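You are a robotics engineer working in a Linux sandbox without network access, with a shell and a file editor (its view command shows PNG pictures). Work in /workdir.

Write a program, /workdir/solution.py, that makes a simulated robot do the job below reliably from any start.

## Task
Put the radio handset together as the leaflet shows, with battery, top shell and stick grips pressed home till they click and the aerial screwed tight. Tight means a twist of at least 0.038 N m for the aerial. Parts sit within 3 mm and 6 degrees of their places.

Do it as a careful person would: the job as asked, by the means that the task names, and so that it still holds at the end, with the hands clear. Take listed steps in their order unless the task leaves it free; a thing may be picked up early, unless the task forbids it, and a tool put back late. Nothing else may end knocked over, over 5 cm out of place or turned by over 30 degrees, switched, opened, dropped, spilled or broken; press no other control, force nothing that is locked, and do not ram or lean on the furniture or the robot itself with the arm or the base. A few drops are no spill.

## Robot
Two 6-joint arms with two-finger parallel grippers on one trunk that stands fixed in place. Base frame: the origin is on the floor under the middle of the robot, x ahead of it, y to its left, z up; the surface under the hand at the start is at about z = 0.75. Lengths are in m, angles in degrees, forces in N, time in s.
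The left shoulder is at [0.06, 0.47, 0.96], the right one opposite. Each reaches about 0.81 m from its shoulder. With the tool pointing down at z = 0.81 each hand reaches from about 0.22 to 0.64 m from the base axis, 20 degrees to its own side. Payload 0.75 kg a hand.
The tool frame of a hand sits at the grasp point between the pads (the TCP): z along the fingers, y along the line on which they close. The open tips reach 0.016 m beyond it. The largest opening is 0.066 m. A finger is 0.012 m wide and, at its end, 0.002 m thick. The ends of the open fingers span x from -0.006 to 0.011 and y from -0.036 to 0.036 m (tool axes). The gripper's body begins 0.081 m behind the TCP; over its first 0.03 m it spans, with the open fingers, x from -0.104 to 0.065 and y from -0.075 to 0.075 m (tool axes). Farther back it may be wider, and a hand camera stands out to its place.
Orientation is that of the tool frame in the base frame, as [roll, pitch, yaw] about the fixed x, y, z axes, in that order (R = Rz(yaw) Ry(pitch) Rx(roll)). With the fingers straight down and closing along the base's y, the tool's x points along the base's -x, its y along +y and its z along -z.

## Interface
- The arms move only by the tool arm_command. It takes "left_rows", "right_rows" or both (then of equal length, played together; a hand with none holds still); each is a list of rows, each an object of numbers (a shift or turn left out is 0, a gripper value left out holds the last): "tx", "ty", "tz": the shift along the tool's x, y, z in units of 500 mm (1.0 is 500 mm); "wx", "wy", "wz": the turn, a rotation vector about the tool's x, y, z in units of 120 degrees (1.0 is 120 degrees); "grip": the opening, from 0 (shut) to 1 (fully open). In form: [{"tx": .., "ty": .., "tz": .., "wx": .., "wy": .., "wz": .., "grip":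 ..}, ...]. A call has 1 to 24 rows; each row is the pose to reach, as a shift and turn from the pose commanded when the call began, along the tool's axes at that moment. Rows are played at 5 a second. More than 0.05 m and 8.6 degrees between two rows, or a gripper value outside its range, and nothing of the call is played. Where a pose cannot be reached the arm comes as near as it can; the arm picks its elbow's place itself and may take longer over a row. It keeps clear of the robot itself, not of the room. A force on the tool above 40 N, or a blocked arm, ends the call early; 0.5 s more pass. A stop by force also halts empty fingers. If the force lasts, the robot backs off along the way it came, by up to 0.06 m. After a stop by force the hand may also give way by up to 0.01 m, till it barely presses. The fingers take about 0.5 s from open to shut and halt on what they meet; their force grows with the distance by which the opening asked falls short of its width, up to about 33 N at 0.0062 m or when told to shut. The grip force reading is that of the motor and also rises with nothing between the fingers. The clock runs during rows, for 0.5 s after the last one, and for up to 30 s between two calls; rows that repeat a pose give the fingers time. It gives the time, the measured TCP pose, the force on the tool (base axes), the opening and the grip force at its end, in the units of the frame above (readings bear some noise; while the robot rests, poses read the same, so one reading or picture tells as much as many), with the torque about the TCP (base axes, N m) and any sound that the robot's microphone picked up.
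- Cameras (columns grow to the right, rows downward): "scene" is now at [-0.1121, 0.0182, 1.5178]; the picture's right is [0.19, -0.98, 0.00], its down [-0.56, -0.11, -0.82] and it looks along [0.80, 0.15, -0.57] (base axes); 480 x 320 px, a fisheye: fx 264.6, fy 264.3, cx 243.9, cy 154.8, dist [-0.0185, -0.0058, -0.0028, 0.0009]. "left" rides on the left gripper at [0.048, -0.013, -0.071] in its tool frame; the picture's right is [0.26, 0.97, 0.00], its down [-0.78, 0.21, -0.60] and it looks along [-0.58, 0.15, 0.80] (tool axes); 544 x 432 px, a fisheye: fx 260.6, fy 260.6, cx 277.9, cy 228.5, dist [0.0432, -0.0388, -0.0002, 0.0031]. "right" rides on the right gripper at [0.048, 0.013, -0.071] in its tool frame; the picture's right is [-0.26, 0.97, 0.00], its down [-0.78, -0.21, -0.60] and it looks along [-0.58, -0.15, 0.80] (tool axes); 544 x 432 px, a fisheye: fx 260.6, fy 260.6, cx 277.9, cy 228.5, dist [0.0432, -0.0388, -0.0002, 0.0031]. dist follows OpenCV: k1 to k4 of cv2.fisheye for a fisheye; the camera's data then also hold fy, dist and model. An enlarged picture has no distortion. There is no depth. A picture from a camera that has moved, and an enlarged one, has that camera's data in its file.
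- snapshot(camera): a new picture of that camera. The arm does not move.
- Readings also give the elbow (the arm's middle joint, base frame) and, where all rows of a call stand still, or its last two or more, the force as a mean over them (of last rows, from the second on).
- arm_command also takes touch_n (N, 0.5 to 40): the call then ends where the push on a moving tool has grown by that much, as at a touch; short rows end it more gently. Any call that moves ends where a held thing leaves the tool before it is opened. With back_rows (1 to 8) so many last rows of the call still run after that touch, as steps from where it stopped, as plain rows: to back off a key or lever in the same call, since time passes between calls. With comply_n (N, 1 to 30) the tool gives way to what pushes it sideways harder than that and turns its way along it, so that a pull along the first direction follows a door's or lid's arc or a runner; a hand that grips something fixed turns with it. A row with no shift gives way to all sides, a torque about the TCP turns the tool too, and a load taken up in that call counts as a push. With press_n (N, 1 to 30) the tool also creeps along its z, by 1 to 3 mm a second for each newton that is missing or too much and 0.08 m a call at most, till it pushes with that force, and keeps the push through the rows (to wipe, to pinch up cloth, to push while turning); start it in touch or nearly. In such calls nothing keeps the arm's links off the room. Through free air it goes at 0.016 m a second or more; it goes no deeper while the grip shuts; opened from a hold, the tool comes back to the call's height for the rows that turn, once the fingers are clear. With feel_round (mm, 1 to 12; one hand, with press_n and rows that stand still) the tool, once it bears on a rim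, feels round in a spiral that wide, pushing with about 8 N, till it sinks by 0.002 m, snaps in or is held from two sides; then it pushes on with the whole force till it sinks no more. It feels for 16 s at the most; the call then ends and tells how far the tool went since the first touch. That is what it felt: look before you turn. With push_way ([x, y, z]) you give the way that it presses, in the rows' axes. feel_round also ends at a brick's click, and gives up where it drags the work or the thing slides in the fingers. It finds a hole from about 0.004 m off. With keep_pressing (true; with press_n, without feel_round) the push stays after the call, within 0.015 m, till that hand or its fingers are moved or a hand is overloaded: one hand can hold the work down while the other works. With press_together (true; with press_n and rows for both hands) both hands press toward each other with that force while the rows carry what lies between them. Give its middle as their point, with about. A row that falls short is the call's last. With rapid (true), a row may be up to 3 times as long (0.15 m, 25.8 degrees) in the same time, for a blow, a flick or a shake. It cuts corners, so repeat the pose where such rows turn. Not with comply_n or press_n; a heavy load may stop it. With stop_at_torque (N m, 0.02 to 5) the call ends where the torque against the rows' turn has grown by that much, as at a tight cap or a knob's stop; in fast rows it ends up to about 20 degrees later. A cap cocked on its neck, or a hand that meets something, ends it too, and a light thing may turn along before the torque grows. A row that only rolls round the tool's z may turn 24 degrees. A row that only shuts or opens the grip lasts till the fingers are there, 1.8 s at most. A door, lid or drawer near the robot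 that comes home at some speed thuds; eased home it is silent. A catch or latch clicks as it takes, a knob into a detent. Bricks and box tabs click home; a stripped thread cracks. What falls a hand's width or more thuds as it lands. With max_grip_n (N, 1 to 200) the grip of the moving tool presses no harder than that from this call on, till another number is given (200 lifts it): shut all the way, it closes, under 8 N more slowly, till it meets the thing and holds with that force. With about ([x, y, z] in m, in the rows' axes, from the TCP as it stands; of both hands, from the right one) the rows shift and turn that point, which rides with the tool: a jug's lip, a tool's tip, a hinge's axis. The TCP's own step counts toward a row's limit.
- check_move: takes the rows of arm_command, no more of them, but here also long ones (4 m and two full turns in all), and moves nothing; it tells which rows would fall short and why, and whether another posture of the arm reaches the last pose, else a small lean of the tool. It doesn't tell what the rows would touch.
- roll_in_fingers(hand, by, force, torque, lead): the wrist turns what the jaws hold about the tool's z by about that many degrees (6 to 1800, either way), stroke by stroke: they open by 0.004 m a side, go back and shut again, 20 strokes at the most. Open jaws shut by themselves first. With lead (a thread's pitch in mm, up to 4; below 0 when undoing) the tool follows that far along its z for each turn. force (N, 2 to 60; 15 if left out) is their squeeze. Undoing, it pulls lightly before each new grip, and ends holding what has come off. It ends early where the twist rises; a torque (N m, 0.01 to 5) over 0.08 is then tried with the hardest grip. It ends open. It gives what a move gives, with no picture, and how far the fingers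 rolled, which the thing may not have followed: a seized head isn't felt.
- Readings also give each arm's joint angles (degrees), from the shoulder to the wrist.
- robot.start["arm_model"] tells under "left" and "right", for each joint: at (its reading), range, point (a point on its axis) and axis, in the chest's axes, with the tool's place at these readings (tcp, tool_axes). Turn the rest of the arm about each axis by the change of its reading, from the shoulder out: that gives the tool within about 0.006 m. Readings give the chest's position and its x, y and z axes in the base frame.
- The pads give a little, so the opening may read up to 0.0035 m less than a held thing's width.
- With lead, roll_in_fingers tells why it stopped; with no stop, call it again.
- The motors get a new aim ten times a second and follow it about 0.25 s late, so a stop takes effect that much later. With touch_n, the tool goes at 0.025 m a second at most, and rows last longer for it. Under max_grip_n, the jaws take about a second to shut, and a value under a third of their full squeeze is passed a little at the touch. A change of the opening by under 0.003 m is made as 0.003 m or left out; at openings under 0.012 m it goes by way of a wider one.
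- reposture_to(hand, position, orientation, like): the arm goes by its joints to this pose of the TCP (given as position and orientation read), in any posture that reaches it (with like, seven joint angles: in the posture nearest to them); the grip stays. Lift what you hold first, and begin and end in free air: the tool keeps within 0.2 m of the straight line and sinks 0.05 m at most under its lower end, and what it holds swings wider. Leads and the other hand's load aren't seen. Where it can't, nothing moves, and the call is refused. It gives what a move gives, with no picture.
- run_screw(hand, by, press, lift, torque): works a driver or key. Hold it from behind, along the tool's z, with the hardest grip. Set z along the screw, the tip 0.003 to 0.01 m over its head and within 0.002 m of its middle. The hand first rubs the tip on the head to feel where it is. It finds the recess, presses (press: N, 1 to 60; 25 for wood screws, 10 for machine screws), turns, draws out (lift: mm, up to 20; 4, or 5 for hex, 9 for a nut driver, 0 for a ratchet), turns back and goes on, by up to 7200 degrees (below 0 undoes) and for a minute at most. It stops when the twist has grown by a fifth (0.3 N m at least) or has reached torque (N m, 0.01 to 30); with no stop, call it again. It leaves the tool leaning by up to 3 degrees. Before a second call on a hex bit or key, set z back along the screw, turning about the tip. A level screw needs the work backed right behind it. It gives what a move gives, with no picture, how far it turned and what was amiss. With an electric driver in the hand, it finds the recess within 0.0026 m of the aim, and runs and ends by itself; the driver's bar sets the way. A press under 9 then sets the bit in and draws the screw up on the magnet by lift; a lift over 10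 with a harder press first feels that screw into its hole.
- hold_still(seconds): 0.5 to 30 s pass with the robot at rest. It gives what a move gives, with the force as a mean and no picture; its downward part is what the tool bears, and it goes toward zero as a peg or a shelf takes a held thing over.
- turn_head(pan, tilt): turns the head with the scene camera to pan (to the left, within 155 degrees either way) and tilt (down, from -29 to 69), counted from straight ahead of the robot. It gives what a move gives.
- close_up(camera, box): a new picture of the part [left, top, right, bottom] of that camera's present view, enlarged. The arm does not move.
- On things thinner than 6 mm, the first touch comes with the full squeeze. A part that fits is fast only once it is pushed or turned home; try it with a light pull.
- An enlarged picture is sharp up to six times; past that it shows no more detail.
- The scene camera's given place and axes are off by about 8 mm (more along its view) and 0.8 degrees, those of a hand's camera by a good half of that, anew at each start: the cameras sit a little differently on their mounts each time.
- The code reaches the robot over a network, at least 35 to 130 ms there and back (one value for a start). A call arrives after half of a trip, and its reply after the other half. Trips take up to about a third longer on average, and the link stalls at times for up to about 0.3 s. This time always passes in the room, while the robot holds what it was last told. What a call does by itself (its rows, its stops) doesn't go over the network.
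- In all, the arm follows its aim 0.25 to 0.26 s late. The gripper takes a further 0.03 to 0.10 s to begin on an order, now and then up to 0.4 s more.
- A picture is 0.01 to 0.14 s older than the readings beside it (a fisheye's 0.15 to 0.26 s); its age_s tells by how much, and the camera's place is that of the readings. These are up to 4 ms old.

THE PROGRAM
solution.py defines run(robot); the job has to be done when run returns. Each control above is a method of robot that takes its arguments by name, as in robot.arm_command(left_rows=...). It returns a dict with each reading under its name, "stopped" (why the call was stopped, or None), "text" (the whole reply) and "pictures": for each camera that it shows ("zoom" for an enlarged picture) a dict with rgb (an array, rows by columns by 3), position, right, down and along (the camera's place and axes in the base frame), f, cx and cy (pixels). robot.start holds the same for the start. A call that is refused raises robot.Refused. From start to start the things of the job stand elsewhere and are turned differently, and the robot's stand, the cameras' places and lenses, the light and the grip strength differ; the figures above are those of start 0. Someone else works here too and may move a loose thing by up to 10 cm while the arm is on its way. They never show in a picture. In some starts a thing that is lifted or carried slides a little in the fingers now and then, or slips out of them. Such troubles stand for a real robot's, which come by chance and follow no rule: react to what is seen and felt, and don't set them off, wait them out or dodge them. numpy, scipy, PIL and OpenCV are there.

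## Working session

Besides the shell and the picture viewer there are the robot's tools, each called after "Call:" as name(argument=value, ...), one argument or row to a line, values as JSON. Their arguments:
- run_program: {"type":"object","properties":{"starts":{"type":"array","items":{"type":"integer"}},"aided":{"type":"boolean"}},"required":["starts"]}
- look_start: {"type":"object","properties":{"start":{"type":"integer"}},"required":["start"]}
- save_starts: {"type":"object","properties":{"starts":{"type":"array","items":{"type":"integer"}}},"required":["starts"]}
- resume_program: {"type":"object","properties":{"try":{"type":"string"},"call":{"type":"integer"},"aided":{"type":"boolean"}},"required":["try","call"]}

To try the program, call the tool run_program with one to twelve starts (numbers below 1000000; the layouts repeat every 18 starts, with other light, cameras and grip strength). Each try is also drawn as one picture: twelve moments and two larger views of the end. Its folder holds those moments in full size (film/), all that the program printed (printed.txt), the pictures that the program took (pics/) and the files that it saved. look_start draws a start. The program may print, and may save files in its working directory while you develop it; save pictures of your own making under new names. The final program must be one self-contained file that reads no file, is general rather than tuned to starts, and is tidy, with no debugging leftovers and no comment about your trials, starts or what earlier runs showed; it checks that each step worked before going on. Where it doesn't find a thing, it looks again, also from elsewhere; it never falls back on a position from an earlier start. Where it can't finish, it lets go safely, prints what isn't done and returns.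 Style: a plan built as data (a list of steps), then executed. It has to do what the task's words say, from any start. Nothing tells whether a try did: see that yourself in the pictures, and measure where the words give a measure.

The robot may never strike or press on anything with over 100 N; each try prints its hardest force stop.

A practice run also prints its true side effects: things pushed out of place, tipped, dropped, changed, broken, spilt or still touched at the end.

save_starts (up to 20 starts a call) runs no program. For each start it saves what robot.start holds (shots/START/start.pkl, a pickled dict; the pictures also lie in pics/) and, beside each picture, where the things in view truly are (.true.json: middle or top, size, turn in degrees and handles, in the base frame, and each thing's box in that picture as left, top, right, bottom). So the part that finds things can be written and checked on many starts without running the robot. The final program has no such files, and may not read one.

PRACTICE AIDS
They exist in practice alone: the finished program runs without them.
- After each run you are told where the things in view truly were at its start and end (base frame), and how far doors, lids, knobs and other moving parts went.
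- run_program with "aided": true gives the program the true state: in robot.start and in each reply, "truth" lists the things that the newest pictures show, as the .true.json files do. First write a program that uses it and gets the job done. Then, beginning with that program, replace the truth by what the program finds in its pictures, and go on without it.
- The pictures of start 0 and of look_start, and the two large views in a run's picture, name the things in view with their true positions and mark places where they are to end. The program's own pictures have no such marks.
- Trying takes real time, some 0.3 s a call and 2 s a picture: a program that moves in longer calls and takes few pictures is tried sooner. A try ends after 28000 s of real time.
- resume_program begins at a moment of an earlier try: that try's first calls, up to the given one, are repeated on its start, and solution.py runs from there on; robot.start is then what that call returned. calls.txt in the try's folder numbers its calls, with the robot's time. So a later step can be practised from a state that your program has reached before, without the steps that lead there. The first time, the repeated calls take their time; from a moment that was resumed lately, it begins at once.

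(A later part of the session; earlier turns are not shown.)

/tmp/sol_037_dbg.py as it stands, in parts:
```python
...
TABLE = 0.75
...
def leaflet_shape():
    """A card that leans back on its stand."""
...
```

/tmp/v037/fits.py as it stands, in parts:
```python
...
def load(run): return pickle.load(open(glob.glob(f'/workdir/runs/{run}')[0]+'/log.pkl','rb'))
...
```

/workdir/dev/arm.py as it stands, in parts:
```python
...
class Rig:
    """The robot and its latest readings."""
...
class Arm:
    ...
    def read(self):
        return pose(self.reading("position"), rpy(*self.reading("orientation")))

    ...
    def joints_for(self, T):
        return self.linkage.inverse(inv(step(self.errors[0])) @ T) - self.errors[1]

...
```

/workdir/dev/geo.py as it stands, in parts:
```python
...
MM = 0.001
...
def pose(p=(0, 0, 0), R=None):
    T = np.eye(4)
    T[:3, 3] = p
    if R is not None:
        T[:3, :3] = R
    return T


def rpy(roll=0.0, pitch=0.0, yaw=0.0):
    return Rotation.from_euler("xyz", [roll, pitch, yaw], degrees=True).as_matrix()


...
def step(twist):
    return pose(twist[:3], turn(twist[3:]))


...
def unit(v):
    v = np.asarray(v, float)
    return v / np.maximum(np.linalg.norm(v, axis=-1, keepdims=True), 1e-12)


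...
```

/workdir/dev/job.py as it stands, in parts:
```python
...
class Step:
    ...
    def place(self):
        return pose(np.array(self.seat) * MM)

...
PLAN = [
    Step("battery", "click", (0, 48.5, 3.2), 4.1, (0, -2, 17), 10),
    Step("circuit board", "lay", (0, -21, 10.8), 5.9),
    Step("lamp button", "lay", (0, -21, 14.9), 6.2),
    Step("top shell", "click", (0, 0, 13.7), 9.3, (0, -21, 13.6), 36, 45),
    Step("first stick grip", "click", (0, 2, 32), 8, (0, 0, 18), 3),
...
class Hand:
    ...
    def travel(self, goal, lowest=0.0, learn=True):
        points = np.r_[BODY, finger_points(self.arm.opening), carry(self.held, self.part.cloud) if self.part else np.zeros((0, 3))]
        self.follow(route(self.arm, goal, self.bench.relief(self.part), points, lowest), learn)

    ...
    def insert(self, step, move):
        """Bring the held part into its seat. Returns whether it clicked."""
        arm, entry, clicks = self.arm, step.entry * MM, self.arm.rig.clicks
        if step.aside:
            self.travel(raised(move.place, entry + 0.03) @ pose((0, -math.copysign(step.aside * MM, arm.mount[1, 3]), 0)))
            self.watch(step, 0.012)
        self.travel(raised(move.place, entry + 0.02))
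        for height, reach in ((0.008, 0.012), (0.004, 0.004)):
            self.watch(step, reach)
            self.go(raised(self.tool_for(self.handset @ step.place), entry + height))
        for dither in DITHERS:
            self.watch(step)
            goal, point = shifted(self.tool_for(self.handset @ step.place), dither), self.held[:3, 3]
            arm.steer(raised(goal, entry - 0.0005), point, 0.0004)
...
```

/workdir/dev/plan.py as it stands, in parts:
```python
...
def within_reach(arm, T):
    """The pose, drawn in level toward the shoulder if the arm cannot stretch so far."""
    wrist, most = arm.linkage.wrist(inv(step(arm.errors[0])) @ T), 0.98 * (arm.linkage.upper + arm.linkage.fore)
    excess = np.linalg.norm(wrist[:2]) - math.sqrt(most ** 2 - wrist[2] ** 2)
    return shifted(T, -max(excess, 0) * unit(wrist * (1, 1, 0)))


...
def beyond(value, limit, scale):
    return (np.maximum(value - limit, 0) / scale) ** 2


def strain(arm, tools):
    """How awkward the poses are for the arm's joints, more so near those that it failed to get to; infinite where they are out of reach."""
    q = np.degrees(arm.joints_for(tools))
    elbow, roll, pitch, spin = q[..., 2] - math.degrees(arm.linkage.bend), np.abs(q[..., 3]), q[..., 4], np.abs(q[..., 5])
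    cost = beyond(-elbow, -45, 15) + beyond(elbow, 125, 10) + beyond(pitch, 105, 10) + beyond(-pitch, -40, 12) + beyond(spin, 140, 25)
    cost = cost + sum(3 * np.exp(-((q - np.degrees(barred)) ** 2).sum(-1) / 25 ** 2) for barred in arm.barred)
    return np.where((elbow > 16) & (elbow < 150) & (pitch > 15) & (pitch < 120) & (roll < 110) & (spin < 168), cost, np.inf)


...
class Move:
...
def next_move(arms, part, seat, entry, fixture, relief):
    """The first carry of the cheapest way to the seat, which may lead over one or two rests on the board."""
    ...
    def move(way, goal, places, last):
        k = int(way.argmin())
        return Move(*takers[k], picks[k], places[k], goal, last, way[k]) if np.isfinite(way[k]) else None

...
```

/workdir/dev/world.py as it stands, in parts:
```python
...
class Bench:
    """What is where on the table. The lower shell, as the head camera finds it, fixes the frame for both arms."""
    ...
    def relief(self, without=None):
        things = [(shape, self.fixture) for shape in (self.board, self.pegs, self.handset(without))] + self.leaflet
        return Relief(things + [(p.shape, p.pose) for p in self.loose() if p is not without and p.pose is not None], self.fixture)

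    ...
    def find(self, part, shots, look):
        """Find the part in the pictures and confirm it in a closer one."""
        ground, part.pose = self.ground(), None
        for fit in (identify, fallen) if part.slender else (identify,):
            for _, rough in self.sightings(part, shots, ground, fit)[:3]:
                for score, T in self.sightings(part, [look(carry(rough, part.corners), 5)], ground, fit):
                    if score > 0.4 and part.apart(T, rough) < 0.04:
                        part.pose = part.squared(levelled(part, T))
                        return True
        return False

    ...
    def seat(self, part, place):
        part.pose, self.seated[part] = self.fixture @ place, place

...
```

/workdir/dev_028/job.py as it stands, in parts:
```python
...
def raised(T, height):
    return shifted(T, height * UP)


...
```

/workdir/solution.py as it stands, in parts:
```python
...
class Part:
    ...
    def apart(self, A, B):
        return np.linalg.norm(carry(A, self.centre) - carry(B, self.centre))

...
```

```bash
cd /workdir/dev; cat dv.py | head -40; ls /workdir/shots | head -30 | tr '\n' ' '; cat > t63.py <<'E'
import glob,re,pickle,sys,types
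from job import *
np.set_printoptions(precision=0,suppress=True,linewidth=200)
S={0:(.365,.1),3:(.365,.1),4:(.365,.1),5:(.365,.1),14:(.365,.1),1:(.365,0),2:(.365,0),6:(.415,0),7:(.365,.05),10:(.365,.05),16:(.365,.05),17:(.365,.05),8:(.365,-.05),13:(.365,-.05),9:(.415,.05),11:(.465,.1),12:(.415,-.05),15:(.465,-.05)}
start=pickle.load(open(sorted(glob.glob('/workdir/shots/*/start.pkl'))[0],'rb'))
logs={}
for d in sorted(glob.glob('/workdir/runs/03[67]_*')+glob.glob('/workdir/runs/04*')): logs[int(d.split('start')[1])%18]=d
def bench_for(n):
    rig=Rig(types.SimpleNamespace(start=start)); b=Bench(rig); b.fixture=pose((*S[n],0.764))
    for l in open(logs[n]+'/log.txt'):
        m=re.search(r'find (.*?) \(array\(\[(.*?)\]\), array\(\[(.*?)\]\)',l)
        if m and b.parts[m[1]].pose is None:
            p,r=(np.array([float(x) for x in m[k].split(',')]) for k in (2,3)); b.parts[m[1]].pose=b.fixture@pose(p*MM,rpy(*r))
    b.leaflet=[(leaflet_shape(),pose((S[n][0]+0.25,S[n][1]+0.385,TABLE)))]
    return rig,b
if __name__=='__main__':
  for n in sorted(logs):
    rig,b=bench_for(n); out=[]
    for st in PLAN[:-1]:
        part=b.parts[st.part]
        if part.pose is None: out.append('?'); continue
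        for k in range(4):
            m=next_move(rig.arms,part,b.fixture@st.place,st.entry*MM,b.fixture,b.relief(part))
            if m is None: out.append(st.part[:3]+':NONE'); break
            el=[np.degrees(m.arm.joints_for(T)[2]-m.arm.linkage.bend) for T in (m.pick,m.place)]
            if min(el)<48 or not m.last or m.cost>3: out.append('%s:%s%s c%.1f el%.0f/%.0f ln%.0f/%.0f'%(st.part[:3],m.arm.side[0],'' if m.last else '>',m.cost,*el,*[np.degrees(np.arccos(-T[2,2])) for T in (m.pick,m.place)]))
            part.pose=m.goal
            if m.last: break
        b.seat(part,st.place)
    print(n,' | '.join(out))
  l=rig.arms[0].linkage; print(l.upper,l.fore,l.hand,np.degrees(l.bend))
E
python3 t63.py
```

```text
import sys,json,pickle
sys.path.insert(0,'/workdir/dev')
from geo import *
from PIL import Image
np.set_printoptions(precision=4,suppress=True,linewidth=170)
def loadpic(path):
    d=json.load(open(path+'.json')); d['rgb']=np.array(Image.open(path+'.png').convert('RGB')); return d
def overlay(shape,T,shot,screens=(),k=2,img=None,col=None):
    if img is None: img=cv2.resize((255*(shot.rgb/255.)**0.7).astype(np.uint8),None,fx=k,fy=k,interpolation=cv2.INTER_CUBIC)
    _,pts,px,nr=seen_edges(shape,T,shot,screens)
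    if not len(px): return img
    pl,st=shot.edges_across(px,nr,3); miss,tr=nearest_edges(pl,st,0.8)
    for p,n,t in zip(px,nr,tr):
        c=(p+0.5)*k-0.5; d=n[::-1]*(-1,1)*1.5
        cv2.line(img,tuple(((c-d)*16).astype(int)),tuple(((c+d)*16).astype(int)),col or ((0,255,0) if t>0.3 else (255,0,255)),1,cv2.LINE_AA,4)
    return img
def tile(ims,cols,out='/workdir/m.png',rot=True):
    h=max(i.shape[0] for i in ims); w=max(i.shape[1] for i in ims)
    M=np.zeros((h*((len(ims)+cols-1)//cols),w*cols,3),np.uint8)
    for k,i in enumerate(ims): M[(k//cols)*h:(k//cols)*h+i.shape[0],(k%cols)*w:(k%cols)*w+i.shape[1]]=i[::-1,::-1] if rot else i
    Image.fromarray(M).save(out)
def ortho(shots,T,z,xr,yr,s=8,grid=10):
    # rows: x decreasing, columns: y decreasing
    xs=np.arange(xr[1],xr[0],-1/s); ys=np.arange(yr[1],yr[0],-1/s)
    P=np.stack([np.tile(xs[:,None],(1,len(ys))),np.tile(ys[None],(len(xs),1)),np.full((len(xs),len(ys)),z)],-1)*MM
    out=np.zeros(P.shape,np.float32)
    for sh in shots:
        px=sh.project(carry(T,P)); m=sh.inside(px,1); out[m]=sh.sample(px)[m]
    out=(255*(out/255)**0.7).astype(np.uint8)
    for x in range(-200,200,grid):
        if xr[0]<x<xr[1]:
            r=int(round((xr[1]-x)*s)); out[r,::6]=(0,255,255); cv2.putText(out,str(x),(0,r),0,0.4,(255,255,0))
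        if yr[0]<x<yr[1]:
            c=int(round((yr[1]-x)*s)); out[::6,c]=(0,255,255); cv2.putText(out,str(x),(c,10),0,0.4,(255,255,0))
    return out
def pnp(shot,obj,px,T0):
    from scipy.optimize import least_squares
    f=lambda x:(shot.project(carry(T0@step(x),np.array(obj)*MM))-px).ravel()
    r=least_squares(f,np.zeros(6)); return T0@step(r.x),np.abs(r.fun).max()
def triang(shots,pxs,Ts):
0 1 10 1000 11 119 12 13 14 15 16 17 18 19 2 20 3 33 37 4 5 5003 55 6 7 77777 8 9 0 lam:l c0.1 el46/75 ln5/5 | fir:l c0.1 el44/79 ln5/5 | sec:r c0.7 el89/46 ln15/15 | aer:r c0.3 el96/47 ln10/10
1 lam:l> c12.9 el40/106 ln8/3 | lam:l c7.5 el110/65 ln41/55 | fir:l c0.1 el109/42 ln0/0
2 lam:l c0.2 el43/43 ln5/5 | fir:r c0.1 el48/50 ln5/5
3 top:r> c5.0 el88/40 ln9/15 | fir:l c1.2 el45/90 ln20/20 | sec:r c0.6 el68/46 ln15/15 | aer:r c0.3 el96/47 ln10/10
4 top:r> c5.4 el91/45 ln21/15 | aer:r c0.3 el96/47 ln10/10
5 top:l c2.4 el35/95 ln15/15 | fir:l c1.1 el47/88 ln15/15 | sec:r c3.2 el112/46 ln15/15 | aer:r c0.3 el96/47 ln10/10
6 bat:l c0.0 el80/47 ln0/0 | cir:l c0.4 el82/47 ln10/10 | lam:l c0.6 el63/47 ln15/15 | fir:l c0.3 el94/47 ln10/10
7 cir:l c0.1 el87/46 ln0/0 | lam:r c0.8 el91/46 ln15/15 | top:r c0.9 el98/42 ln19/10 | fir:l c0.5 el39/73 ln10/10 | sec:r c0.6 el119/42 ln0/nan
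8 cir:l c0.7 el86/42 ln10/10 | lam:l c0.9 el60/40 ln15/15 | sec:r c1.2 el126/46 ln20/20
9 bat:l c0.6 el36/58 ln5/5 | lam:l c0.6 el39/57 ln10/10 | top:r c2.8 el84/33 ln15/20 | fir:l c0.0 el87/47 ln0/0 | aer:r c0.1 el93/44 ln5/5
10 cir:l c0.1 el87/46 ln0/0 | lam:l c0.0 el44/54 ln0/0 | top:r c0.8 el66/40 ln5/5
11 lam:r c3.6 el55/34 ln30/30 | top:r> c6.6 el46/53 ln25/25 | top:l c0.1 el71/47 ln0/0 | fir:l c1.4 el39/74 ln20/20 | sec:l c0.3 el112/41 ln5/5 | aer:r c1.8 el85/46 ln25/25
12 bat:l c0.4 el90/43 ln10/10 | cir:l c1.4 el80/42 ln20/20 | fir:l c1.2 el102/45 ln20/20 | sec:r c4.8 el106/49 ln25/25
13 cir:l c0.7 el86/42 ln10/10 | lam:r c5.1 el118/87 ln35/35
14 top:l c2.4 el35/95 ln15/15 | fir:l c0.3 el46/85 ln10/10 | sec:r c0.7 el88/46 ln15/15 | aer:r c0.3 el96/47 ln10/10
15 bat:l c1.4 el70/41 ln20/20 | cir:l c3.2 el72/38 ln30/30 | lam:r c1.0 el38/63 ln15/15 | top:r c2.3 el47/41 ln15/0 | fir:r c0.3 el83/48 ln10/10 | sec:r c0.7 el42/68 ln15/15
16 cir:l c0.1 el87/46 ln0/0 | top:r c2.0 el78/46 ln10/10 | fir:r c0.6 el78/47 ln15/15
17 cir:l c0.1 el87/46 ln0/0 | lam:l c1.9 el43/77 ln25/25 | top:r c0.7 el76/44 ln5/5
0.30581610487350075 0.29999808332721056 0.19974668958458364 11.23327502161567/workdir/dev/t63.py:26: RuntimeWarning: invalid value encountered in arccos
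  if min(el)<48 or not m.last or m.cost>3: out.append('%s:%s%s c%.1f el%.0f/%.0f ln%.0f/%.0f'%(st.part[:3],m.arm.side[0],'' if m.last else '>',m.cost,*el,*[np.degrees(np.arccos(-T[2,2])) for T in (m.pick,m.place)]))
```

```bash
cd /workdir/dev; python3 - <<'E'
def edit(f,*pairs):
    s=open(f).read()
    for a,b in pairs:
        assert s.count(a)==1,a
        s=s.replace(a,b)
    open(f,'w').write(s)
edit('plan.py',
('''    cost = beyond(-elbow, -45, 15) + beyond(elbow, 125, 10) + beyond(pitch, 105, 10) + beyond(-pitch, -40, 12) + beyond(spin, 140, 25)
''','''    stretch = beyond(-elbow, -45, 15) + beyond(-elbow, -39, 5)
    cost = stretch + beyond(elbow, 125, 10) + beyond(pitch, 105, 10) + beyond(-pitch, -40, 12) + beyond(spin, 140, 25)
'''),
('0.98 * (arm.linkage.upper','0.965 * (arm.linkage.upper'))
edit('job.py',
('''            self.travel(raised(move.place, entry + 0.03) @ pose((0, -math.copysign(step.aside * MM, arm.mount[1, 3]), 0)))
''','''            aside = pose((0, -math.copysign(step.aside * MM, arm.mount[1, 3]), 0))
            self.travel(within_reach(arm, raised(move.place, entry + 0.03) @ aside))
'''))
E
python3 t63.py 2>/dev/null | cut -c1-220; cat > t64.py <<'E'
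from t63 import *
# direct cost against relay for the top shell, with the arm's foot shifted as calibration may find it
for n in (3,4,9,11,7,16):
    out=[]
    for d in (-0.015,0,0.015,0.03):
        rig,b=bench_for(n)
        for st in PLAN[:3]: b.seat(b.parts[st.part],st.place)
        for a in rig.arms: a.errors[0,:2]=d*unit((b.fixture[:3,3]-a.linkage.shoulder)[:2])
        st=PLAN[3]; part=b.parts[st.part]; m=next_move(rig.arms,part,b.fixture@st.place,st.entry*MM,b.fixture,b.relief(part))
        out.append('%s%s c%.1f el%.0f ln%.0f'%(m.arm.side[0],'' if m.last else '>',m.cost,np.degrees(m.arm.joints_for(m.place)[2]-m.arm.linkage.bend),np.degrees(np.arccos(min(-m.place[2,2],1)))))
    print(n,' | '.join(out))
E
python3 t64.py
```

```text
0 lam:l c0.1 el46/75 ln5/5 | fir:l c0.1 el44/79 ln5/5 | sec:r c0.7 el89/46 ln15/15 | aer:r c0.3 el96/47 ln10/10
1 lam:l> c12.9 el40/106 ln8/3 | lam:l c7.5 el110/65 ln41/55 | fir:l c0.1 el109/42 ln0/0
2 lam:l c0.2 el43/43 ln5/5 | fir:r c0.1 el48/50 ln5/5
3 top:r> c5.0 el88/40 ln9/15 | fir:l c1.2 el45/90 ln20/20 | sec:r c0.6 el68/46 ln15/15 | aer:r c0.3 el96/47 ln10/10
4 top:r> c5.4 el91/45 ln21/15 | aer:r c0.3 el96/47 ln10/10
5 top:l c2.6 el40/97 ln20/20 | fir:l c1.1 el47/88 ln15/15 | sec:r c3.2 el112/46 ln15/15 | aer:r c0.3 el96/47 ln10/10
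6 bat:l c0.0 el80/47 ln0/0 | cir:l c0.4 el82/47 ln10/10 | lam:l c0.6 el63/47 ln15/15 | fir:l c0.3 el94/47 ln10/10
7 cir:l c0.1 el87/46 ln0/0 | lam:r c0.8 el91/46 ln15/15 | top:r c0.9 el98/42 ln19/10 | fir:l c0.6 el39/73 ln10/10 | sec:r c0.6 el119/42 ln0/nan
8 cir:l c0.7 el86/42 ln10/10 | lam:l c0.9 el60/40 ln15/15 | sec:r c1.2 el126/46 ln20/20
9 bat:l c1.2 el36/58 ln5/5 | lam:l c0.6 el39/57 ln10/10 | top:r c3.6 el85/41 ln20/25 | fir:l c0.0 el87/47 ln0/0 | aer:r c0.1 el93/44 ln5/5
10 cir:l c0.1 el87/46 ln0/0 | lam:l c0.0 el44/54 ln0/0 | top:r c0.8 el66/40 ln5/5
11 lam:r c3.8 el59/43 ln35/35 | top:r> c6.6 el46/53 ln25/25 | top:l c0.1 el71/47 ln0/0 | fir:l c1.4 el39/74 ln20/20 | sec:l c0.3 el112/41 ln5/5 | aer:r c1.8 el85/46 ln25/25
12 bat:l c0.4 el90/43 ln10/10 | cir:l c1.4 el80/42 ln20/20 | fir:l c1.2 el102/45 ln20/20 | sec:r c4.8 el106/49 ln25/25
13 cir:l c0.7 el86/42 ln10/10 | lam:r c5.1 el118/87 ln35/35
14 top:l c2.6 el41/97 ln20/20 | fir:l c0.3 el46/85 ln10/10 | sec:r c0.7 el88/46 ln15/15 | aer:r c0.3 el96/47 ln10/10
15 bat:l c1.4 el70/41 ln20/20 | cir:l c3.4 el72/38 ln30/30 | lam:r c1.1 el38/63 ln15/15 | top:r c2.3 el47/41 ln15/0 | fir:r c0.3 el83/48 ln10/10 | sec:r c0.7 el42/68 ln15/15
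16 cir:l c0.1 el87/46 ln0/0 | top:r c2.0 el78/46 ln10/10 | fir:r c0.6 el78/47 ln15/15
17 cir:l c0.1 el87/46 ln0/0 | lam:l c1.9 el43/77 ln25/25 | top:r c0.7 el76/44 ln5/5
0.30581610487350075 0.29999808332721056 0.19974668958458364 11.23327502161567
3 r> c5.4 el40 ln10 | r> c5.0 el40 ln15 | r c4.5 el36 ln30 | r c2.2 el41 ln15
4 r> c5.6 el46 ln20 | r> c5.4 el45 ln15 | r> c5.2 el41 ln10 | r> c5.1 el47 ln5
9 r c7.4 el40 ln35 | r c3.6 el41 ln25 | r c1.5 el42 ln20 | r c0.5 el40 ln10
11 r> c7.0 el46 ln25 | r> c6.6 el53 ln25 | r c5.4 el42 ln35 | r c4.3 el44 ln30
7 r c1.1 el41 ln10 | r c0.9 el42 ln10 | r c0.7 el42 ln5 | r c0.6 el49 ln5
16 r c2.4 el46 ln15 | r c2.0 el46 ln10 | r c1.5 el42 ln15 | r c0.6 el38 ln0
```

```bash
cd /workdir/dev; python3 - <<'E'
s=open('world.py').read()
a="if score > 0.4 and part.apart(T, rough) < 0.04:"
assert s.count(a)==1
open('world.py','w').write(s.replace(a,"if score > (0.4 if part.is_round else 0.45) and part.apart(T, rough) < 0.04:"))
E
cat build.py; ./b; python3 - <<'E'
import ast,collections,re
src=open('/workdir/solution.py').read(); t=ast.parse(src)
defs=[n.name for n in ast.walk(t) if isinstance(n,(ast.FunctionDef,ast.ClassDef))]+[x.id for n in t.body if isinstance(n,ast.Assign) for tg in n.targets for x in ast.walk(tg) if isinstance(x,ast.Name)]
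words=collections.Counter(re.findall(r'\w+',src))
print('unused',[d for d in defs if words[d]<2])
for f in ast.walk(t):
    if isinstance(f,ast.FunctionDef):
        loads={n.id for n in ast.walk(f) if isinstance(n,ast.Name) and isinstance(n.ctx,ast.Load)}
        st={n.id for n in ast.walk(f) if isinstance(n,ast.Name) and isinstance(n.ctx,ast.Store)}|{a.arg for a in f.args.args}
        u=st-loads-{'_','self'}
        if u: print(f.name,u)
print(len(src.split('\n')),max(map(len,src.split('\n'))), re.findall(r'open\(|pickle|truth|print\(.*',src))
E
head -24 /workdir/solution.py; rm -rf /workdir/runs/0[0-2]*/pics /workdir/runs/03[0-4]*/pics; ./b dbg.py
```

```text
import sys,re
parts=sys.argv[1:]
out=[]
for p in parts:
    t=open('/workdir/dev/'+p).read()
    t=re.sub(r'^from (geo|arm|models|shapes|world|plan|job|dv) import \*\n+','\n\n',t,flags=re.M)
    out.append(t.rstrip('\n')+'\n')
open('/workdir/solution.py','w').write(''.join(out))
unused ['run', '__post_init__']
1951 164 ['print(f"{step.action} {step.part}: {failure}")', 'print(failure)', 'print("Not done: " + ", ".join(undone) if undone else "The handset is put together.")']
import collections
import contextlib
import functools
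import itertools
import math
from dataclasses import dataclass, field

import cv2
import numpy as np
from scipy.optimize import least_squares
from scipy.spatial import ConvexHull
from scipy.spatial.transform import Rotation

MM = 0.001


# ---------------------------------------------------------------- poses

def pose(p=(0, 0, 0), R=None):
    T = np.eye(4)
    T[:3, 3] = p
    if R is not None:
        T[:3, :3] = R
    return T
```

Call:
run_program(
  starts=[533,543,529,535,536,541,531,537,534,526,527,538],
  aided=false,
)

```text
start 533: the program ran to its end; ended at 829 s after 444 calls; force stops 0; side effects: none; picture: runs/042_start533/film.png
truly, at the start (base frame, m): circuit board middle [0.5, 0.27, 0.786], turned -90.0 degrees; lamp button middle [0.55, -0.094, 0.773], turned -139.0 degrees; block battery middle [0.576, 0.306, 0.773], turned -166.0 degrees; top shell middle [0.423, -0.218, 0.757], turned 8.0 degrees; stick grip middle [0.339, 0.279, 0.773], turned -91.0 degrees; aerial middle [0.425, -0.122, 0.822], turned -90.0 degrees; lower shell middle [0.465, 0.1, 0.781], turned -90.0 degrees; handset job board middle [0.455, 0.1, 0.761], turned -90.0 degrees; radio handset leaflet middle [0.726, 0.5, 0.883], turned -90.0 degrees
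truly, at the end (base frame, m): circuit board middle [0.465, 0.079, 0.789], turned -90.0 degrees; lamp button middle [0.465, 0.079, 0.788], turned -146.0 degrees; block battery middle [0.465, 0.149, 0.776], turned -91.0 degrees; top shell middle [0.465, 0.1, 0.785], turned -90.0 degrees; stick grip middle [0.465, 0.056, 0.805], turned -16.0 degrees; stick grip middle [0.465, 0.102, 0.805], turned -102.0 degrees; aerial middle [0.465, 0.031, 0.851], turned -141.0 degrees
truly, parts that move: drive stick turns from 0 (shut) to 25 (open) degrees: -0 at the start, -0 to -0 on the way, -0 at the end; front wheels turns from 0 (shut) to 360 (open) degrees: 0 at the start, 0 to 0 on the way, 0 at the end; rear wheels turns from 0 (shut) to 360 (open) degrees: 0 at the start, 0 to 0 on the way, 0 at the end; light button slides from 0 (shut) to 3 (open) mm: -0 at the start, -0 to -0 on the way, -0 at the end
click top shell: the top shell is not where it was
The handset is put together.

start 543: the program ran to its end; ended at 781 s after 442 calls; force stops 1, the hardest at 40 N; side effects: none; picture: runs/042_start543/film.png
truly, at the start (base frame, m): circuit board middle [0.4, 0.27, 0.786], turned -90.0 degrees; lamp button middle [0.268, 0.026, 0.773], turned -175.0 degrees; block battery middle [0.461, 0.161, 0.773], turned -13.0 degrees; top shell middle [0.413, -0.193, 0.767], turned 122.0 degrees; stick grip middle [0.459, -0.087, 0.773], turned 36.0 degrees; stick grip middle [0.419, -0.046, 0.773], turned -112.0 degrees; aerial middle [0.325, -0.122, 0.822], turned -90.0 degrees; lower shell middle [0.365, 0.1, 0.781], turned -90.0 degrees; handset job board middle [0.355, 0.1, 0.761], turned -90.0 degrees; plush flower middle [0.592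, -0.099, 0.768]; artificial plant middle [0.583, 0.034, 0.781], turned -129.0 degrees; striped plush pig middle [0.684, -0.101, 0.776]; drive stick middle [0.712, -0.154, 0.787], turned to -0.0 degrees (shut 0.0, open 25.0)
truly, at the end (base frame, m): circuit board middle [0.365, 0.078, 0.789], turned -90.0 degrees; lamp button middle [0.365, 0.078, 0.788], turned -170.0 degrees; block battery middle [0.365, 0.149, 0.776], turned -90.0 degrees; top shell middle [0.365, 0.1, 0.785], turned -90.0 degrees; stick grip middle [0.365, 0.055, 0.805], turned 50.0 degrees; stick grip middle [0.365, 0.101, 0.805], turned -144.0 degrees; aerial middle [0.365, 0.031, 0.851], turned -75.0 degrees; radio handset leaflet middle [0.595, 0.5, 0.883], turned -90.0 degrees
truly, parts that move: drive stick turns from 0 (shut) to 25 (open) degrees: -0 at the start, -0 to -0 on the way, -0 at the end; rear wheels turns from 0 (shut) to 360 (open) degrees: 0 at the start, 0 to 0 on the way, 0 at the end; front wheels turns from 0 (shut) to 360 (open) degrees: 0 at the start, 0 to 0 on the way, 0 at the end; light button slides from 0 (shut) to 3 (open) mm: -0 at the start, -0 to -0 on the way, -0 at the end
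click top shell: the arm was stopped on its way (stopped in row 6 (right hand): the held thing left the tool; the commanded pose is now the measured one)
The handset is put together.

start 529: the program ran to its end; ended at 825 s after 460 calls; force stops 0; side effects: none; picture: runs/042_start529/film.png
truly, at the start (base frame, m): circuit board middle [0.4, 0.22, 0.786], turned -90.0 degrees; lamp button middle [0.271, -0.121, 0.773], turned -163.0 degrees; block battery middle [0.269, 0.162, 0.773], turned 122.0 degrees; top shell middle [0.399, -0.223, 0.769], turned -68.0 degrees; stick grip middle [0.449, 0.008, 0.773], turned 120.0 degrees; stick grip middle [0.266, -0.243, 0.759], turned -171.0 degrees; aerial middle [0.325, -0.172, 0.822], turned -90.0 degrees; lower shell middle [0.365, 0.05, 0.781], turned -90.0 degrees; handset job board middle [0.355, 0.05, 0.761], turned -90.0 degrees; radio handset leaflet middle [0.613, 0.433, 0.883], turned -88.0 degrees; artificial plant middle [0.583, -0.016, 0.781], turned -129.0 degrees; plush flower middle [0.592, -0.149, 0.768]; striped plush pig middle [0.684, -0.151, 0.776]; drive stick middle [0.712, -0.204, 0.787], turned to -0.0 degrees (shut 0.0, open 25.0); plush puppy middle [0.74, -0.019, 0.768]
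truly, at the end (base frame, m): circuit board middle [0.365, 0.029, 0.789], turned -90.0 degrees; lamp button middle [0.365, 0.029, 0.788], turned -120.0 degrees; block battery middle [0.365, 0.099, 0.776], turned -90.0 degrees; top shell middle [0.365, 0.05, 0.785], turned -90.0 degrees; stick grip middle [0.365, 0.052, 0.805], turned 108.0 degrees; stick grip middle [0.365, 0.006, 0.805], turned -67.0 degrees; aerial middle [0.365, -0.019, 0.851], turned -75.0 degrees; radio handset leaflet middle [0.613, 0.433, 0.883], turned -88.0 degrees
truly, parts that move: drive stick turns from 0 (shut) to 25 (open) degrees: -0 at the start, -0 to -0 on the way, -0 at the end; front wheels turns from 0 (shut) to 360 (open) degrees: 0 at the start, 0 to 0 on the way, 0 at the end; light button slides from 0 (shut) to 3 (open) mm: -0 at the start, -0 to -0 on the way, -0 at the end
The handset is put together.

start 535: the program ran to its end; ended at 796 s after 452 calls; force stops 0; side effects: none; picture: runs/042_start535/film.png
truly, at the start (base frame, m): circuit board middle [0.4, 0.12, 0.786], turned -90.0 degrees; lamp button middle [0.298, -0.284, 0.773], turned 80.0 degrees; block battery middle [0.445, -0.113, 0.773], turned 40.0 degrees; top shell middle [0.402, -0.312, 0.771], turned 71.0 degrees; stick grip middle [0.499, -0.245, 0.759], turned -8.0 degrees; stick grip middle [0.255, -0.157, 0.773], turned -168.0 degrees; aerial middle [0.325, -0.272, 0.822], turned -90.0 degrees; lower shell middle [0.365, -0.05, 0.781], turned -90.0 degrees; handset job board middle [0.355, -0.05, 0.761], turned -90.0 degrees; plush flower middle [0.592, -0.249, 0.768]; artificial plant middle [0.583, -0.116, 0.781], turned -129.0 degrees; striped plush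 pig middle [0.684, -0.251, 0.776]; drive stick middle [0.712, -0.304, 0.787], turned to -0.0 degrees (shut 0.0, open 25.0); radio handset leaflet middle [0.631, 0.351, 0.883], turned -89.0 degrees; remote control middle [0.741, -0.271, 0.761], turned -136.0 degrees; radio car middle [0.74, -0.447, 0.777], turned 72.0 degrees
truly, at the end (base frame, m): circuit board middle [0.365, -0.07, 0.789], turned -90.0 degrees; lamp button middle [0.365, -0.07, 0.788], turned -159.0 degrees; block battery middle [0.365, -0.001, 0.776], turned -90.0 degrees; top shell middle [0.365, -0.05, 0.785], turned -91.0 degrees; stick grip middle [0.365, -0.047, 0.805], turned 36.0 degrees; stick grip middle [0.365, -0.093, 0.805], turned -170.0 degrees; aerial middle [0.365, -0.119, 0.851], turned -90.0 degrees
truly, parts that move: drive stick turns from 0 (shut) to 25 (open) degrees: -0 at the start, -0 to -0 on the way, -0 at the end; front wheels turns from 0 (shut) to 360 (open) degrees: 0 at the start, 0 to 0 on the way, 0 at the end; rear wheels turns from 0 (shut) to 360 (open) degrees: 0 at the start, 0 to 0 on the way, 0 at the end
The handset is put together.

start 536: the program ran to its end; ended at 895 s after 471 calls; force stops 0; side effects: none; picture: runs/042_start536/film.png
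truly, at the start (base frame, m): circuit board middle [0.4, 0.27, 0.786], turned -90.0 degrees; lamp button middle [0.25, -0.021, 0.773], turned 110.0 degrees; block battery middle [0.507, 0.177, 0.759], turned -128.0 degrees; top shell middle [0.43, -0.072, 0.771], turned -90.0 degrees; stick grip middle [0.424, -0.177, 0.759], turned 79.0 degrees; stick grip middle [0.35, -0.044, 0.773], turned 99.0 degrees; aerial middle [0.325, -0.122, 0.822], turned -90.0 degrees; lower shell middle [0.365, 0.1, 0.781], turned -90.0 degrees; handset job board middle [0.355, 0.1, 0.761], turned -90.0 degrees; plush flower middle [0.592, -0.099, 0.768]; artificial plant middle [0.583, 0.034, 0.781], turned -129.0 degrees; striped plush pig middle [0.684, -0.101, 0.776]
truly, at the end (base frame, m): circuit board middle [0.365, 0.079, 0.789], turned -90.0 degrees; lamp button middle [0.365, 0.079, 0.788], turned 151.0 degrees; block battery middle [0.365, 0.149, 0.776], turned -90.0 degrees; top shell middle [0.365, 0.1, 0.785], turned -90.0 degrees; stick grip middle [0.365, 0.056, 0.805], turned 3.0 degrees; stick grip middle [0.365, 0.102, 0.805], turned 114.0 degrees; aerial middle [0.365, 0.031, 0.851], turned -61.0 degrees; radio handset leaflet middle [0.605, 0.493, 0.883], turned -89.0 degrees
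truly, parts that move: drive stick turns from 0 (shut) to 25 (open) degrees: -0 at the start, -0 to -0 on the way, -0 at the end; front wheels turns from 0 (shut) to 360 (open) degrees: 0 at the start, 0 to 0 on the way, 0 at the end; rear wheels turns from 0 (shut) to 360 (open) degrees: 0 at the start, 0 to 0 on the way, 0 at the end
lay lamp button: the lamp button is not where it was
click top shell: the arm was stopped on its way (stopped in row 9 (left hand): the held thing left the tool; the commanded pose is now the measured one)
click second stick grip: the second stick grip is held too awkwardly
The handset is put together.

start 541: the program ran to its end; ended at 725 s after 393 calls; force stops 0; side effects: none; picture: runs/042_start541/film.png
truly, at the start (base frame, m): circuit board middle [0.4, 0.17, 0.786], turned -90.0 degrees; block battery middle [0.305, 0.21, 0.773], turned 31.0 degrees; top shell middle [0.407, -0.226, 0.771], turned -76.0 degrees; stick grip middle [0.245, 0.173, 0.773], turned -68.0 degrees; stick grip middle [0.269, -0.134, 0.773], turned -164.0 degrees; aerial middle [0.325, -0.222, 0.822], turned -90.0 degrees; lower shell middle [0.365, 0.0, 0.781], turned -90.0 degrees; handset job board middle [0.355, 0.0, 0.761], turned -90.0 degrees; artificial plant middle [0.583, -0.066, 0.781], turned -129.0 degrees; radio handset leaflet middle [0.612, 0.369, 0.883], turned -91.0 degrees; plush flower middle [0.592, -0.199, 0.768]; striped plush pig middle [0.684, -0.201, 0.776]
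truly, at the end (base frame, m): circuit board middle [0.365, -0.021, 0.789], turned -90.0 degrees; lamp button middle [0.365, -0.021, 0.788], turned 149.0 degrees; block battery middle [0.365, 0.049, 0.776], turned -90.0 degrees; top shell middle [0.365, 0.0, 0.785], turned -90.0 degrees; stick grip middle [0.365, -0.044, 0.805], turned -164.0 degrees; stick grip middle [0.365, 0.002, 0.805], turned -179.0 degrees; aerial middle [0.365, -0.069, 0.851], turned -91.0 degrees
truly, parts that move: light button slides from 0 (shut) to 3 (open) mm: -0 at the start, -0 to -0 on the way, -0 at the end; drive stick turns from 0 (shut) to 25 (open) degrees: -0 at the start, -0 to -0 on the way, -0 at the end; front wheels turns from 0 (shut) to 360 (open) degrees: 0 at the start, 0 to 0 on the way, 0 at the end
click second stick grip: the second stick grip is not where it was
The handset is put together.

start 531: the program ran to its end; ended at 789 s after 432 calls; force stops 0; side effects: none; picture: runs/042_start531/film.png
truly, at the start (base frame, m): circuit board middle [0.45, 0.22, 0.786], turned -90.0 degrees; lamp button middle [0.298, -0.086, 0.773], turned 119.0 degrees; block battery middle [0.5, 0.099, 0.773], turned -132.0 degrees; top shell middle [0.481, -0.224, 0.769], turned 139.0 degrees; stick grip middle [0.32, 0.122, 0.773], turned 120.0 degrees; stick grip middle [0.288, 0.062, 0.773], turned 90.0 degrees; aerial middle [0.375, -0.172, 0.822], turned -90.0 degrees; lower shell middle [0.415, 0.05, 0.781], turned -90.0 degrees; handset job board middle [0.405, 0.05, 0.761], turned -90.0 degrees; artificial plant middle [0.633, -0.016, 0.781], turned -129.0 degrees; plush flower middle [0.642, -0.149, 0.768]
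truly, at the end (base frame, m): circuit board middle [0.415, 0.03, 0.789], turned -90.0 degrees; lamp button middle [0.415, 0.03, 0.788], turned 133.0 degrees; block battery middle [0.415, 0.099, 0.776], turned -90.0 degrees; top shell middle [0.415, 0.05, 0.785], turned -90.0 degrees; stick grip middle [0.415, 0.053, 0.805], turned 134.0 degrees; stick grip middle [0.415, 0.007, 0.805], turned 90.0 degrees; aerial middle [0.415, -0.019, 0.851], turned -96.0 degrees
truly, parts that move: drive stick turns from 0 (shut) to 25 (open) degrees: -0 at the start, -0 to -0 on the way, -0 at the end; front wheels turns from 0 (shut) to 360 (open) degrees: 0 at the start, 0 to 0 on the way, 0 at the end; rear wheels turns from 0 (shut) to 360 (open) degrees: 0 at the start, 0 to 0 on the way, 0 at the end
The handset is put together.

start 537: the program ran to its end; ended at 838 s after 483 calls; force stops 0; side effects: none; picture: runs/042_start537/film.png
truly, at the start (base frame, m): circuit board middle [0.5, 0.12, 0.786], turned -90.0 degrees; lamp button middle [0.415, 0.045, 0.773], turned 18.0 degrees; block battery middle [0.421, 0.105, 0.773], turned -117.0 degrees; top shell middle [0.548, -0.329, 0.764], turned 42.0 degrees; stick grip middle [0.404, -0.124, 0.773], turned -158.0 degrees; stick grip middle [0.336, 0.082, 0.773], turned 62.0 degrees; aerial middle [0.425, -0.272, 0.822], turned -90.0 degrees; lower shell middle [0.465, -0.05, 0.781], turned -90.0 degrees; handset job board middle [0.455, -0.05, 0.761], turned -90.0 degrees
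truly, at the end (base frame, m): circuit board middle [0.465, -0.071, 0.789], turned -90.0 degrees; lamp button middle [0.464, -0.071, 0.788], turned 4.0 degrees; block battery middle [0.465, -0.001, 0.776], turned -90.0 degrees; top shell middle [0.465, -0.05, 0.785], turned -91.0 degrees; stick grip middle [0.465, -0.048, 0.805], turned -159.0 degrees; stick grip middle [0.465, -0.094, 0.805], turned 47.0 degrees; aerial middle [0.465, -0.119, 0.851], turned -93.0 degrees
truly, parts that move: drive stick turns from 0 (shut) to 25 (open) degrees: -0 at the start, -0 to -0 on the way, -0 at the end; light button slides from 0 (shut) to 3 (open) mm: -0 at the start, -0 to -0 on the way, -0 at the end; front wheels turns from 0 (shut) to 360 (open) degrees: 0 at the start, 0 to 0 on the way, 0 at the end; rear wheels turns from 0 (shut) to 360 (open) degrees: 0 at the start, 0 to 0 on the way, 0 at the end
screw aerial: the fingers have lost the top of the aerial
The handset is put together.

start 534: the program ran to its end; ended at 752 s after 403 calls; force stops 0; side effects: none; picture: runs/042_start534/film.png
truly, at the start (base frame, m): circuit board middle [0.45, 0.12, 0.786], turned -90.0 degrees; lamp button middle [0.309, -0.021, 0.773], turned 132.0 degrees; block battery middle [0.354, 0.141, 0.773], turned 14.0 degrees; top shell middle [0.47, -0.29, 0.771], turned -96.0 degrees; stick grip middle [0.305, 0.152, 0.773], turned 79.0 degrees; stick grip middle [0.394, -0.318, 0.759], turned 100.0 degrees; aerial middle [0.375, -0.272, 0.822], turned -90.0 degrees; lower shell middle [0.415, -0.05, 0.781], turned -90.0 degrees; handset job board middle [0.405, -0.05, 0.761], turned -90.0 degrees; artificial plant middle [0.633, -0.116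, 0.781], turned -129.0 degrees; plush flower middle [0.642, -0.249, 0.768]; radio handset leaflet middle [0.675, 0.318, 0.883], turned -90.0 degrees
truly, at the end (base frame, m): circuit board middle [0.415, -0.07, 0.789], turned -90.0 degrees; lamp button middle [0.415, -0.07, 0.788], turned 120.0 degrees; block battery middle [0.415, -0.001, 0.776], turned -90.0 degrees; top shell middle [0.415, -0.05, 0.785], turned -90.0 degrees; stick grip middle [0.415, -0.047, 0.805], turned 2.0 degrees; stick grip middle [0.415, -0.093, 0.805], turned 10.0 degrees; aerial middle [0.415, -0.119, 0.851], turned -77.0 degrees
truly, parts that move: drive stick turns from 0 (shut) to 25 (open) degrees: -0 at the start, -0 to -0 on the way, -0 at the end; front wheels turns from 0 (shut) to 360 (open) degrees: 0 at the start, 0 to 0 on the way, 0 at the end; rear wheels turns from 0 (shut) to 360 (open) degrees: 0 at the start, 0 to 0 on the way, 0 at the end; light button slides from 0 (shut) to 3 (open) mm: -0 at the start, -0 to -0 on the way, -0 at the end
click battery: the battery is not where it was
The handset is put together.

start 526: the program ran to its end; ended at 781 s after 432 calls; force stops 0; side effects: none; picture: runs/042_start526/film.png
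truly, at the start (base frame, m): circuit board middle [0.4, 0.27, 0.786], turned -90.0 degrees; lamp button middle [0.269, 0.007, 0.773], turned 44.0 degrees; block battery middle [0.448, 0.054, 0.773], turned 97.0 degrees; top shell middle [0.367, -0.188, 0.765], turned 169.0 degrees; stick grip middle [0.476, 0.207, 0.773], turned -39.0 degrees; stick grip middle [0.349, 0.22, 0.773], turned -63.0 degrees; aerial middle [0.325, -0.122, 0.822], turned -90.0 degrees; lower shell middle [0.365, 0.1, 0.781], turned -90.0 degrees; handset job board middle [0.355, 0.1, 0.761], turned -90.0 degrees; radio handset leaflet middle [0.612, 0.491, 0.883], turned -85.0 degrees; artificial plant middle [0.583, 0.034, 0.781], turned -129.0 degrees; plush flower middle [0.592, -0.099, 0.768]
truly, at the end (base frame, m): circuit board middle [0.365, 0.079, 0.789], turned -90.0 degrees; lamp button middle [0.366, 0.079, 0.788], turned 44.0 degrees; block battery middle [0.365, 0.149, 0.776], turned -89.0 degrees; top shell middle [0.365, 0.1, 0.785], turned -90.0 degrees; stick grip middle [0.365, 0.102, 0.805], turned -82.0 degrees; stick grip middle [0.366, 0.056, 0.805], turned -76.0 degrees; aerial middle [0.365, 0.031, 0.851], turned -60.0 degrees; radio handset leaflet middle [0.612, 0.491, 0.883], turned -85.0 degrees
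truly, parts that move: drive stick turns from 0 (shut) to 25 (open) degrees: -0 at the start, -0 to -0 on the way, -0 at the end; rear wheels turns from 0 (shut) to 360 (open) degrees: 0 at the start, 0 to 0 on the way, 0 at the end; front wheels turns from 0 (shut) to 360 (open) degrees: 0 at the start, 0 to 0 on the way, 0 at the end
click first stick grip: the first stick grip is not where it was
The handset is put together.

start 527: the program ran to its end; ended at 674 s after 377 calls; force stops 0; side effects: none; picture: runs/042_start527/film.png
truly, at the start (base frame, m): circuit board middle [0.4, 0.27, 0.786], turned -90.0 degrees; lamp button middle [0.426, 0.073, 0.773], turned -33.0 degrees; block battery middle [0.257, 0.276, 0.773], turned 45.0 degrees; top shell middle [0.43, -0.072, 0.771], turned -90.0 degrees; stick grip middle [0.251, -0.105, 0.773], turned -35.0 degrees; stick grip middle [0.278, -0.173, 0.759], turned 111.0 degrees; aerial middle [0.325, -0.122, 0.822], turned -90.0 degrees; lower shell middle [0.365, 0.1, 0.781], turned -90.0 degrees; handset job board middle [0.355, 0.1, 0.761], turned -90.0 degrees; artificial plant middle [0.583, 0.034, 0.781], turned -129.0 degrees; plush flower middle [0.592, -0.099, 0.768]; radio handset leaflet middle [0.618, 0.481, 0.883], turned -92.0 degrees; striped plush pig middle [0.684, -0.101, 0.776]; drive stick middle [0.712, -0.154, 0.787], turned to -0.0 degrees (shut 0.0, open 25.0)
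truly, at the end (base frame, m): circuit board middle [0.364, 0.079, 0.789], turned -90.0 degrees; lamp button middle [0.365, 0.079, 0.788], turned -34.0 degrees; block battery middle [0.365, 0.149, 0.776], turned -90.0 degrees; top shell middle [0.365, 0.1, 0.785], turned -90.0 degrees; stick grip middle [0.365, 0.102, 0.805], turned -4.0 degrees; stick grip middle [0.364, 0.056, 0.805], turned 70.0 degrees; aerial middle [0.365, 0.031, 0.851], turned -81.0 degrees; radio handset leaflet middle [0.618, 0.481, 0.883], turned -92.0 degrees
truly, parts that move: drive stick turns from 0 (shut) to 25 (open) degrees: -0 at the start, -0 to -0 on the way, -0 at the end; light button slides from 0 (shut) to 3 (open) mm: -0 at the start, -0 to -0 on the way, -0 at the end; front wheels turns from 0 (shut) to 360 (open) degrees: 0 at the start, 0 to 0 on the way, 0 at the end
The handset is put together.

start 538: the program ran to its end; ended at 756 s after 428 calls; force stops 0; side effects: none; picture: runs/042_start538/film.png
truly, at the start (base frame, m): circuit board middle [0.4, 0.22, 0.786], turned -90.0 degrees; lamp button middle [0.375, -0.056, 0.773], turned -157.0 degrees; block battery middle [0.466, 0.26, 0.773], turned 24.0 degrees; top shell middle [0.43, -0.122, 0.771], turned -90.0 degrees; stick grip middle [0.39, -0.251, 0.759], turned -169.0 degrees; stick grip middle [0.495, -0.196, 0.759], turned 25.0 degrees; aerial middle [0.325, -0.172, 0.822], turned -90.0 degrees; lower shell middle [0.365, 0.05, 0.781], turned -90.0 degrees; handset job board middle [0.355, 0.05, 0.761], turned -90.0 degrees; artificial plant middle [0.583, -0.016, 0.781], turned -129.0 degrees; plush flower middle [0.592, -0.149, 0.768]
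truly, at the end (base frame, m): circuit board middle [0.365, 0.029, 0.789], turned -90.0 degrees; lamp button middle [0.365, 0.029, 0.788], turned -169.0 degrees; block battery middle [0.365, 0.099, 0.776], turned -90.0 degrees; top shell middle [0.365, 0.05, 0.785], turned -90.0 degrees; stick grip middle [0.365, 0.006, 0.805], turned 161.0 degrees; stick grip middle [0.365, 0.052, 0.805], turned 95.0 degrees; aerial middle [0.365, -0.019, 0.851], turned -90.0 degrees; radio handset leaflet middle [0.613, 0.453, 0.883], turned -88.0 degrees
truly, parts that move: front wheels turns from 0 (shut) to 360 (open) degrees: 0 at the start, 0 to 0 on the way, 0 at the end; rear wheels turns from 0 (shut) to 360 (open) degrees: 0 at the start, 0 to 0 on the way, 0 at the end
The handset is put together.
```

```bash
cd /workdir/runs; grep -B7 -A5 'passed its limit' 042_start543/log.txt | cut -c1-200 | grep -v '      J'; echo; grep -v '      J' 042_start537/log.txt | grep -B10 -A6 'FAILURE' | cut -c1-170; echo;  grep -v '      J' 042_start536/log.txt | grep -B12 -A3 'awkward' | cut -c1-170; tail -22 042_start535/calls.txt; grep -v '      J' 042_start535/log.txt | tail -12 | cut -c1-150
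```

```text
 396.9     d [-0.  -1.5 -3.2]
 396.9   watch 100 0.85 0.54 find [ 0.   0.1  3.2 -1.2  0.  -0.4] in hand [-22.8  -0.2  30.9]
 399.8     push 16 True [-0.4 -1.6 -2.6] F [0.8 2.9 8.2]
 400.9     push 20 True [-0.4 -1.6 -2.9] F [0.6 2.5 9.4]
 402.1     push 24 True [-0.4 -1.8 -3. ] F [ 6.  13.  13.7]
 403.3     push 28 True [-0.5 -1.8 -3.1] F [ 7.1 17.1 16.2]
 404.4     push 32 True [-0.6 -1.9 -3.5] F [ 3.7 10.6 17.8]
 405.6   TEXT arm_command heard: snap / stopped in row 3 (right hand): the force on the tool passed its limit at 40 N (the readings are from after the stop); the commanded pose is now the measured one
 405.6     push 36 False [-0.7 -1.8 -3.7] F [-3.1 -4.4  1.1]
 406.6   watch 102 0.83 0.43 find [-0.2  1.  -0.   0.3  1.1 -0.1] in hand [-23.9  -0.4  30. ]
 411.9   fit 105 check 0.92 [-0.5  0.2  0.2 -0.1  0.2 -0. ]
 411.9   CHECK 0.5 0.2 0.2 handset 0.64

 753.5   fit 198 find_bead 0.78 [ 0.3 -0.5  0.3  0.  -0.   0. ]
 755.8   fit 199 find_bead 0.63 [-0.1 -0.2 -0.1  0.   0.   0. ]
 755.8   bead [  0.9 -69.8 142.5] off [ 0.9  0.1 -0.3]
 758.9   grip 0.0 -> 5.5  33.5 N
 761.4     spun to 59 w 5.5 [ 6.5  7.1 -0.6]
 764.0   fit 200 find_bead 0.76 [-0.2 -0.2 -0.   0.  -0.   0. ]
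 766.2   fit 201 find_bead 0.68 [-0.1 -0.2 -0.1  0.   0.  -0. ]
 766.2   bead [  0.7 -70.  142.3] off [ 1.   0.2 -0.1]
 769.1   grip 0.0 -> 5.5  33.4 N
 771.6     spun to 59 w 3.6 [-4.1 -2.6 -0.1]
 773.2   FAILURE the fingers have lost the top of the aerial @ stroke new screw
 780.4 ===== review aerial cpu 175
 780.4  >> inspect right
 785.6   fit 203 check 0.62 [ 0.  -0.1 -2.7  0.3 -0.3 -0. ]
 785.6   CHECK 0.1 -2.7 0.4 handset 0.75
 785.6 ===== screw aerial cpu 177
 785.6  >> straddle right

 528.9   fit 115 sight 0.82 [ 0.  -0.1 -0.2 -0.   0.2  0. ]
 532.7   grip 0.0 -> 13.6  33.5 N
 540.4   watch 117 0.72 0.70 find [ -0.6  -4.4  21.1   1.1   1.6 150. ] in hand [ 7.3  0.  27.7]
 544.9   watch 120 0.80 0.72 find [  1.3   0.9  18.8   0.4  -0.1 149.7] in hand [ 7.3  0.  27.7]
 549.6   watch 123 0.76 0.71 find [  2.6   1.8  14.2  -0.3  -0.8 149.7] in hand [ 7.3  0.  27.7]
 561.5     lower 9.3 short 2.2
 562.8     push 9 True [-0.1 -1.5 -0. ] F [ -5.3 -11.    5.2]
 562.8   watch 126 0.76 0.72 find [ -0.7  -0.6   6.7   0.4   1.3 149.5] in hand [ 7.3  0.  27.7]
 566.4     push 16 True [ 0.2 -0.2 -0.2] F [ 6.5 11.  12.1]
 567.6     push 20 True [-1.4 -3.5 -5.8] F [-0.5 -0.1 12. ]
 568.6   watch 129 0.47 0.69 find [ -1.2  -2.5   3.2  -4.1  -7.3 149. ] in hand [ 6.  -0.1 26. ]
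 573.3   watch 132 0.56 0.64 find [ -0.1   2.1  12.3  -0.8  -5.6 148.9] in hand [ 5.   0.2 26.1]
 573.3   FAILURE the second stick grip is held too awkwardly @ tool_for insert bring
 577.8  >> put_aside right
 577.8  >> set_down right
 586.8     lower 5.5 short 0.9
431 766.6 s arm_command
432 767.3 s arm_command
433 767.4 s close_up
434 769.5 s arm_command
435 769.6 s close_up
436 771.1 s arm_command
437 773.9 s arm_command
438 775.0 s arm_command
439 775.8 s arm_command
440 775.8 s close_up
441 778.0 s arm_command
442 778.0 s close_up
443 779.6 s arm_command
444 782.3 s arm_command
445 783.5 s arm_command
446 784.6 s arm_command
447 786.8 s arm_command
448 786.8 s close_up
449 786.9 s close_up
450 790.3 s arm_command
451 791.2 s arm_command
452 795.9 s arm_command
 767.3   fit 202 find_bead 0.78 [ 0.2  0.1  0.1  0.  -0.   0. ]
 769.5   fit 203 find_bead 0.73 [-0.4 -0.2 -0.1  0.  -0.  -0. ]
 769.5   bead [ -1.7 -70.1 140.9] off [ 0.3  0.4 -0.4]
 771.1   grip 0.0 -> 5.3  33.2 N
 773.9     spun to 59 w 5.5 [1.8 0.2 0.6]
 775.8   fit 204 find_bead 0.78 [ 0.2  0.1  0.1  0.  -0.   0. ]
 778.0   fit 205 find_bead 0.76 [ 0.4 -0.  -0.1  0.  -0.   0. ]
 778.0   bead [ -1.3 -70.1 140.7] off [-0.3  0.5 -0.9]
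 779.6   grip 0.0 -> 5.3  33.2 N
 782.3     spun to 59 w 5.5 [2.4 1.6 1.7]
 786.8   fit 207 check 0.84 [ 0.1 -0.  -0.3  0.9 -0.1 -0. ]
 786.8   CHECK 0.1 -0.3 0.9 handset 0.64
```

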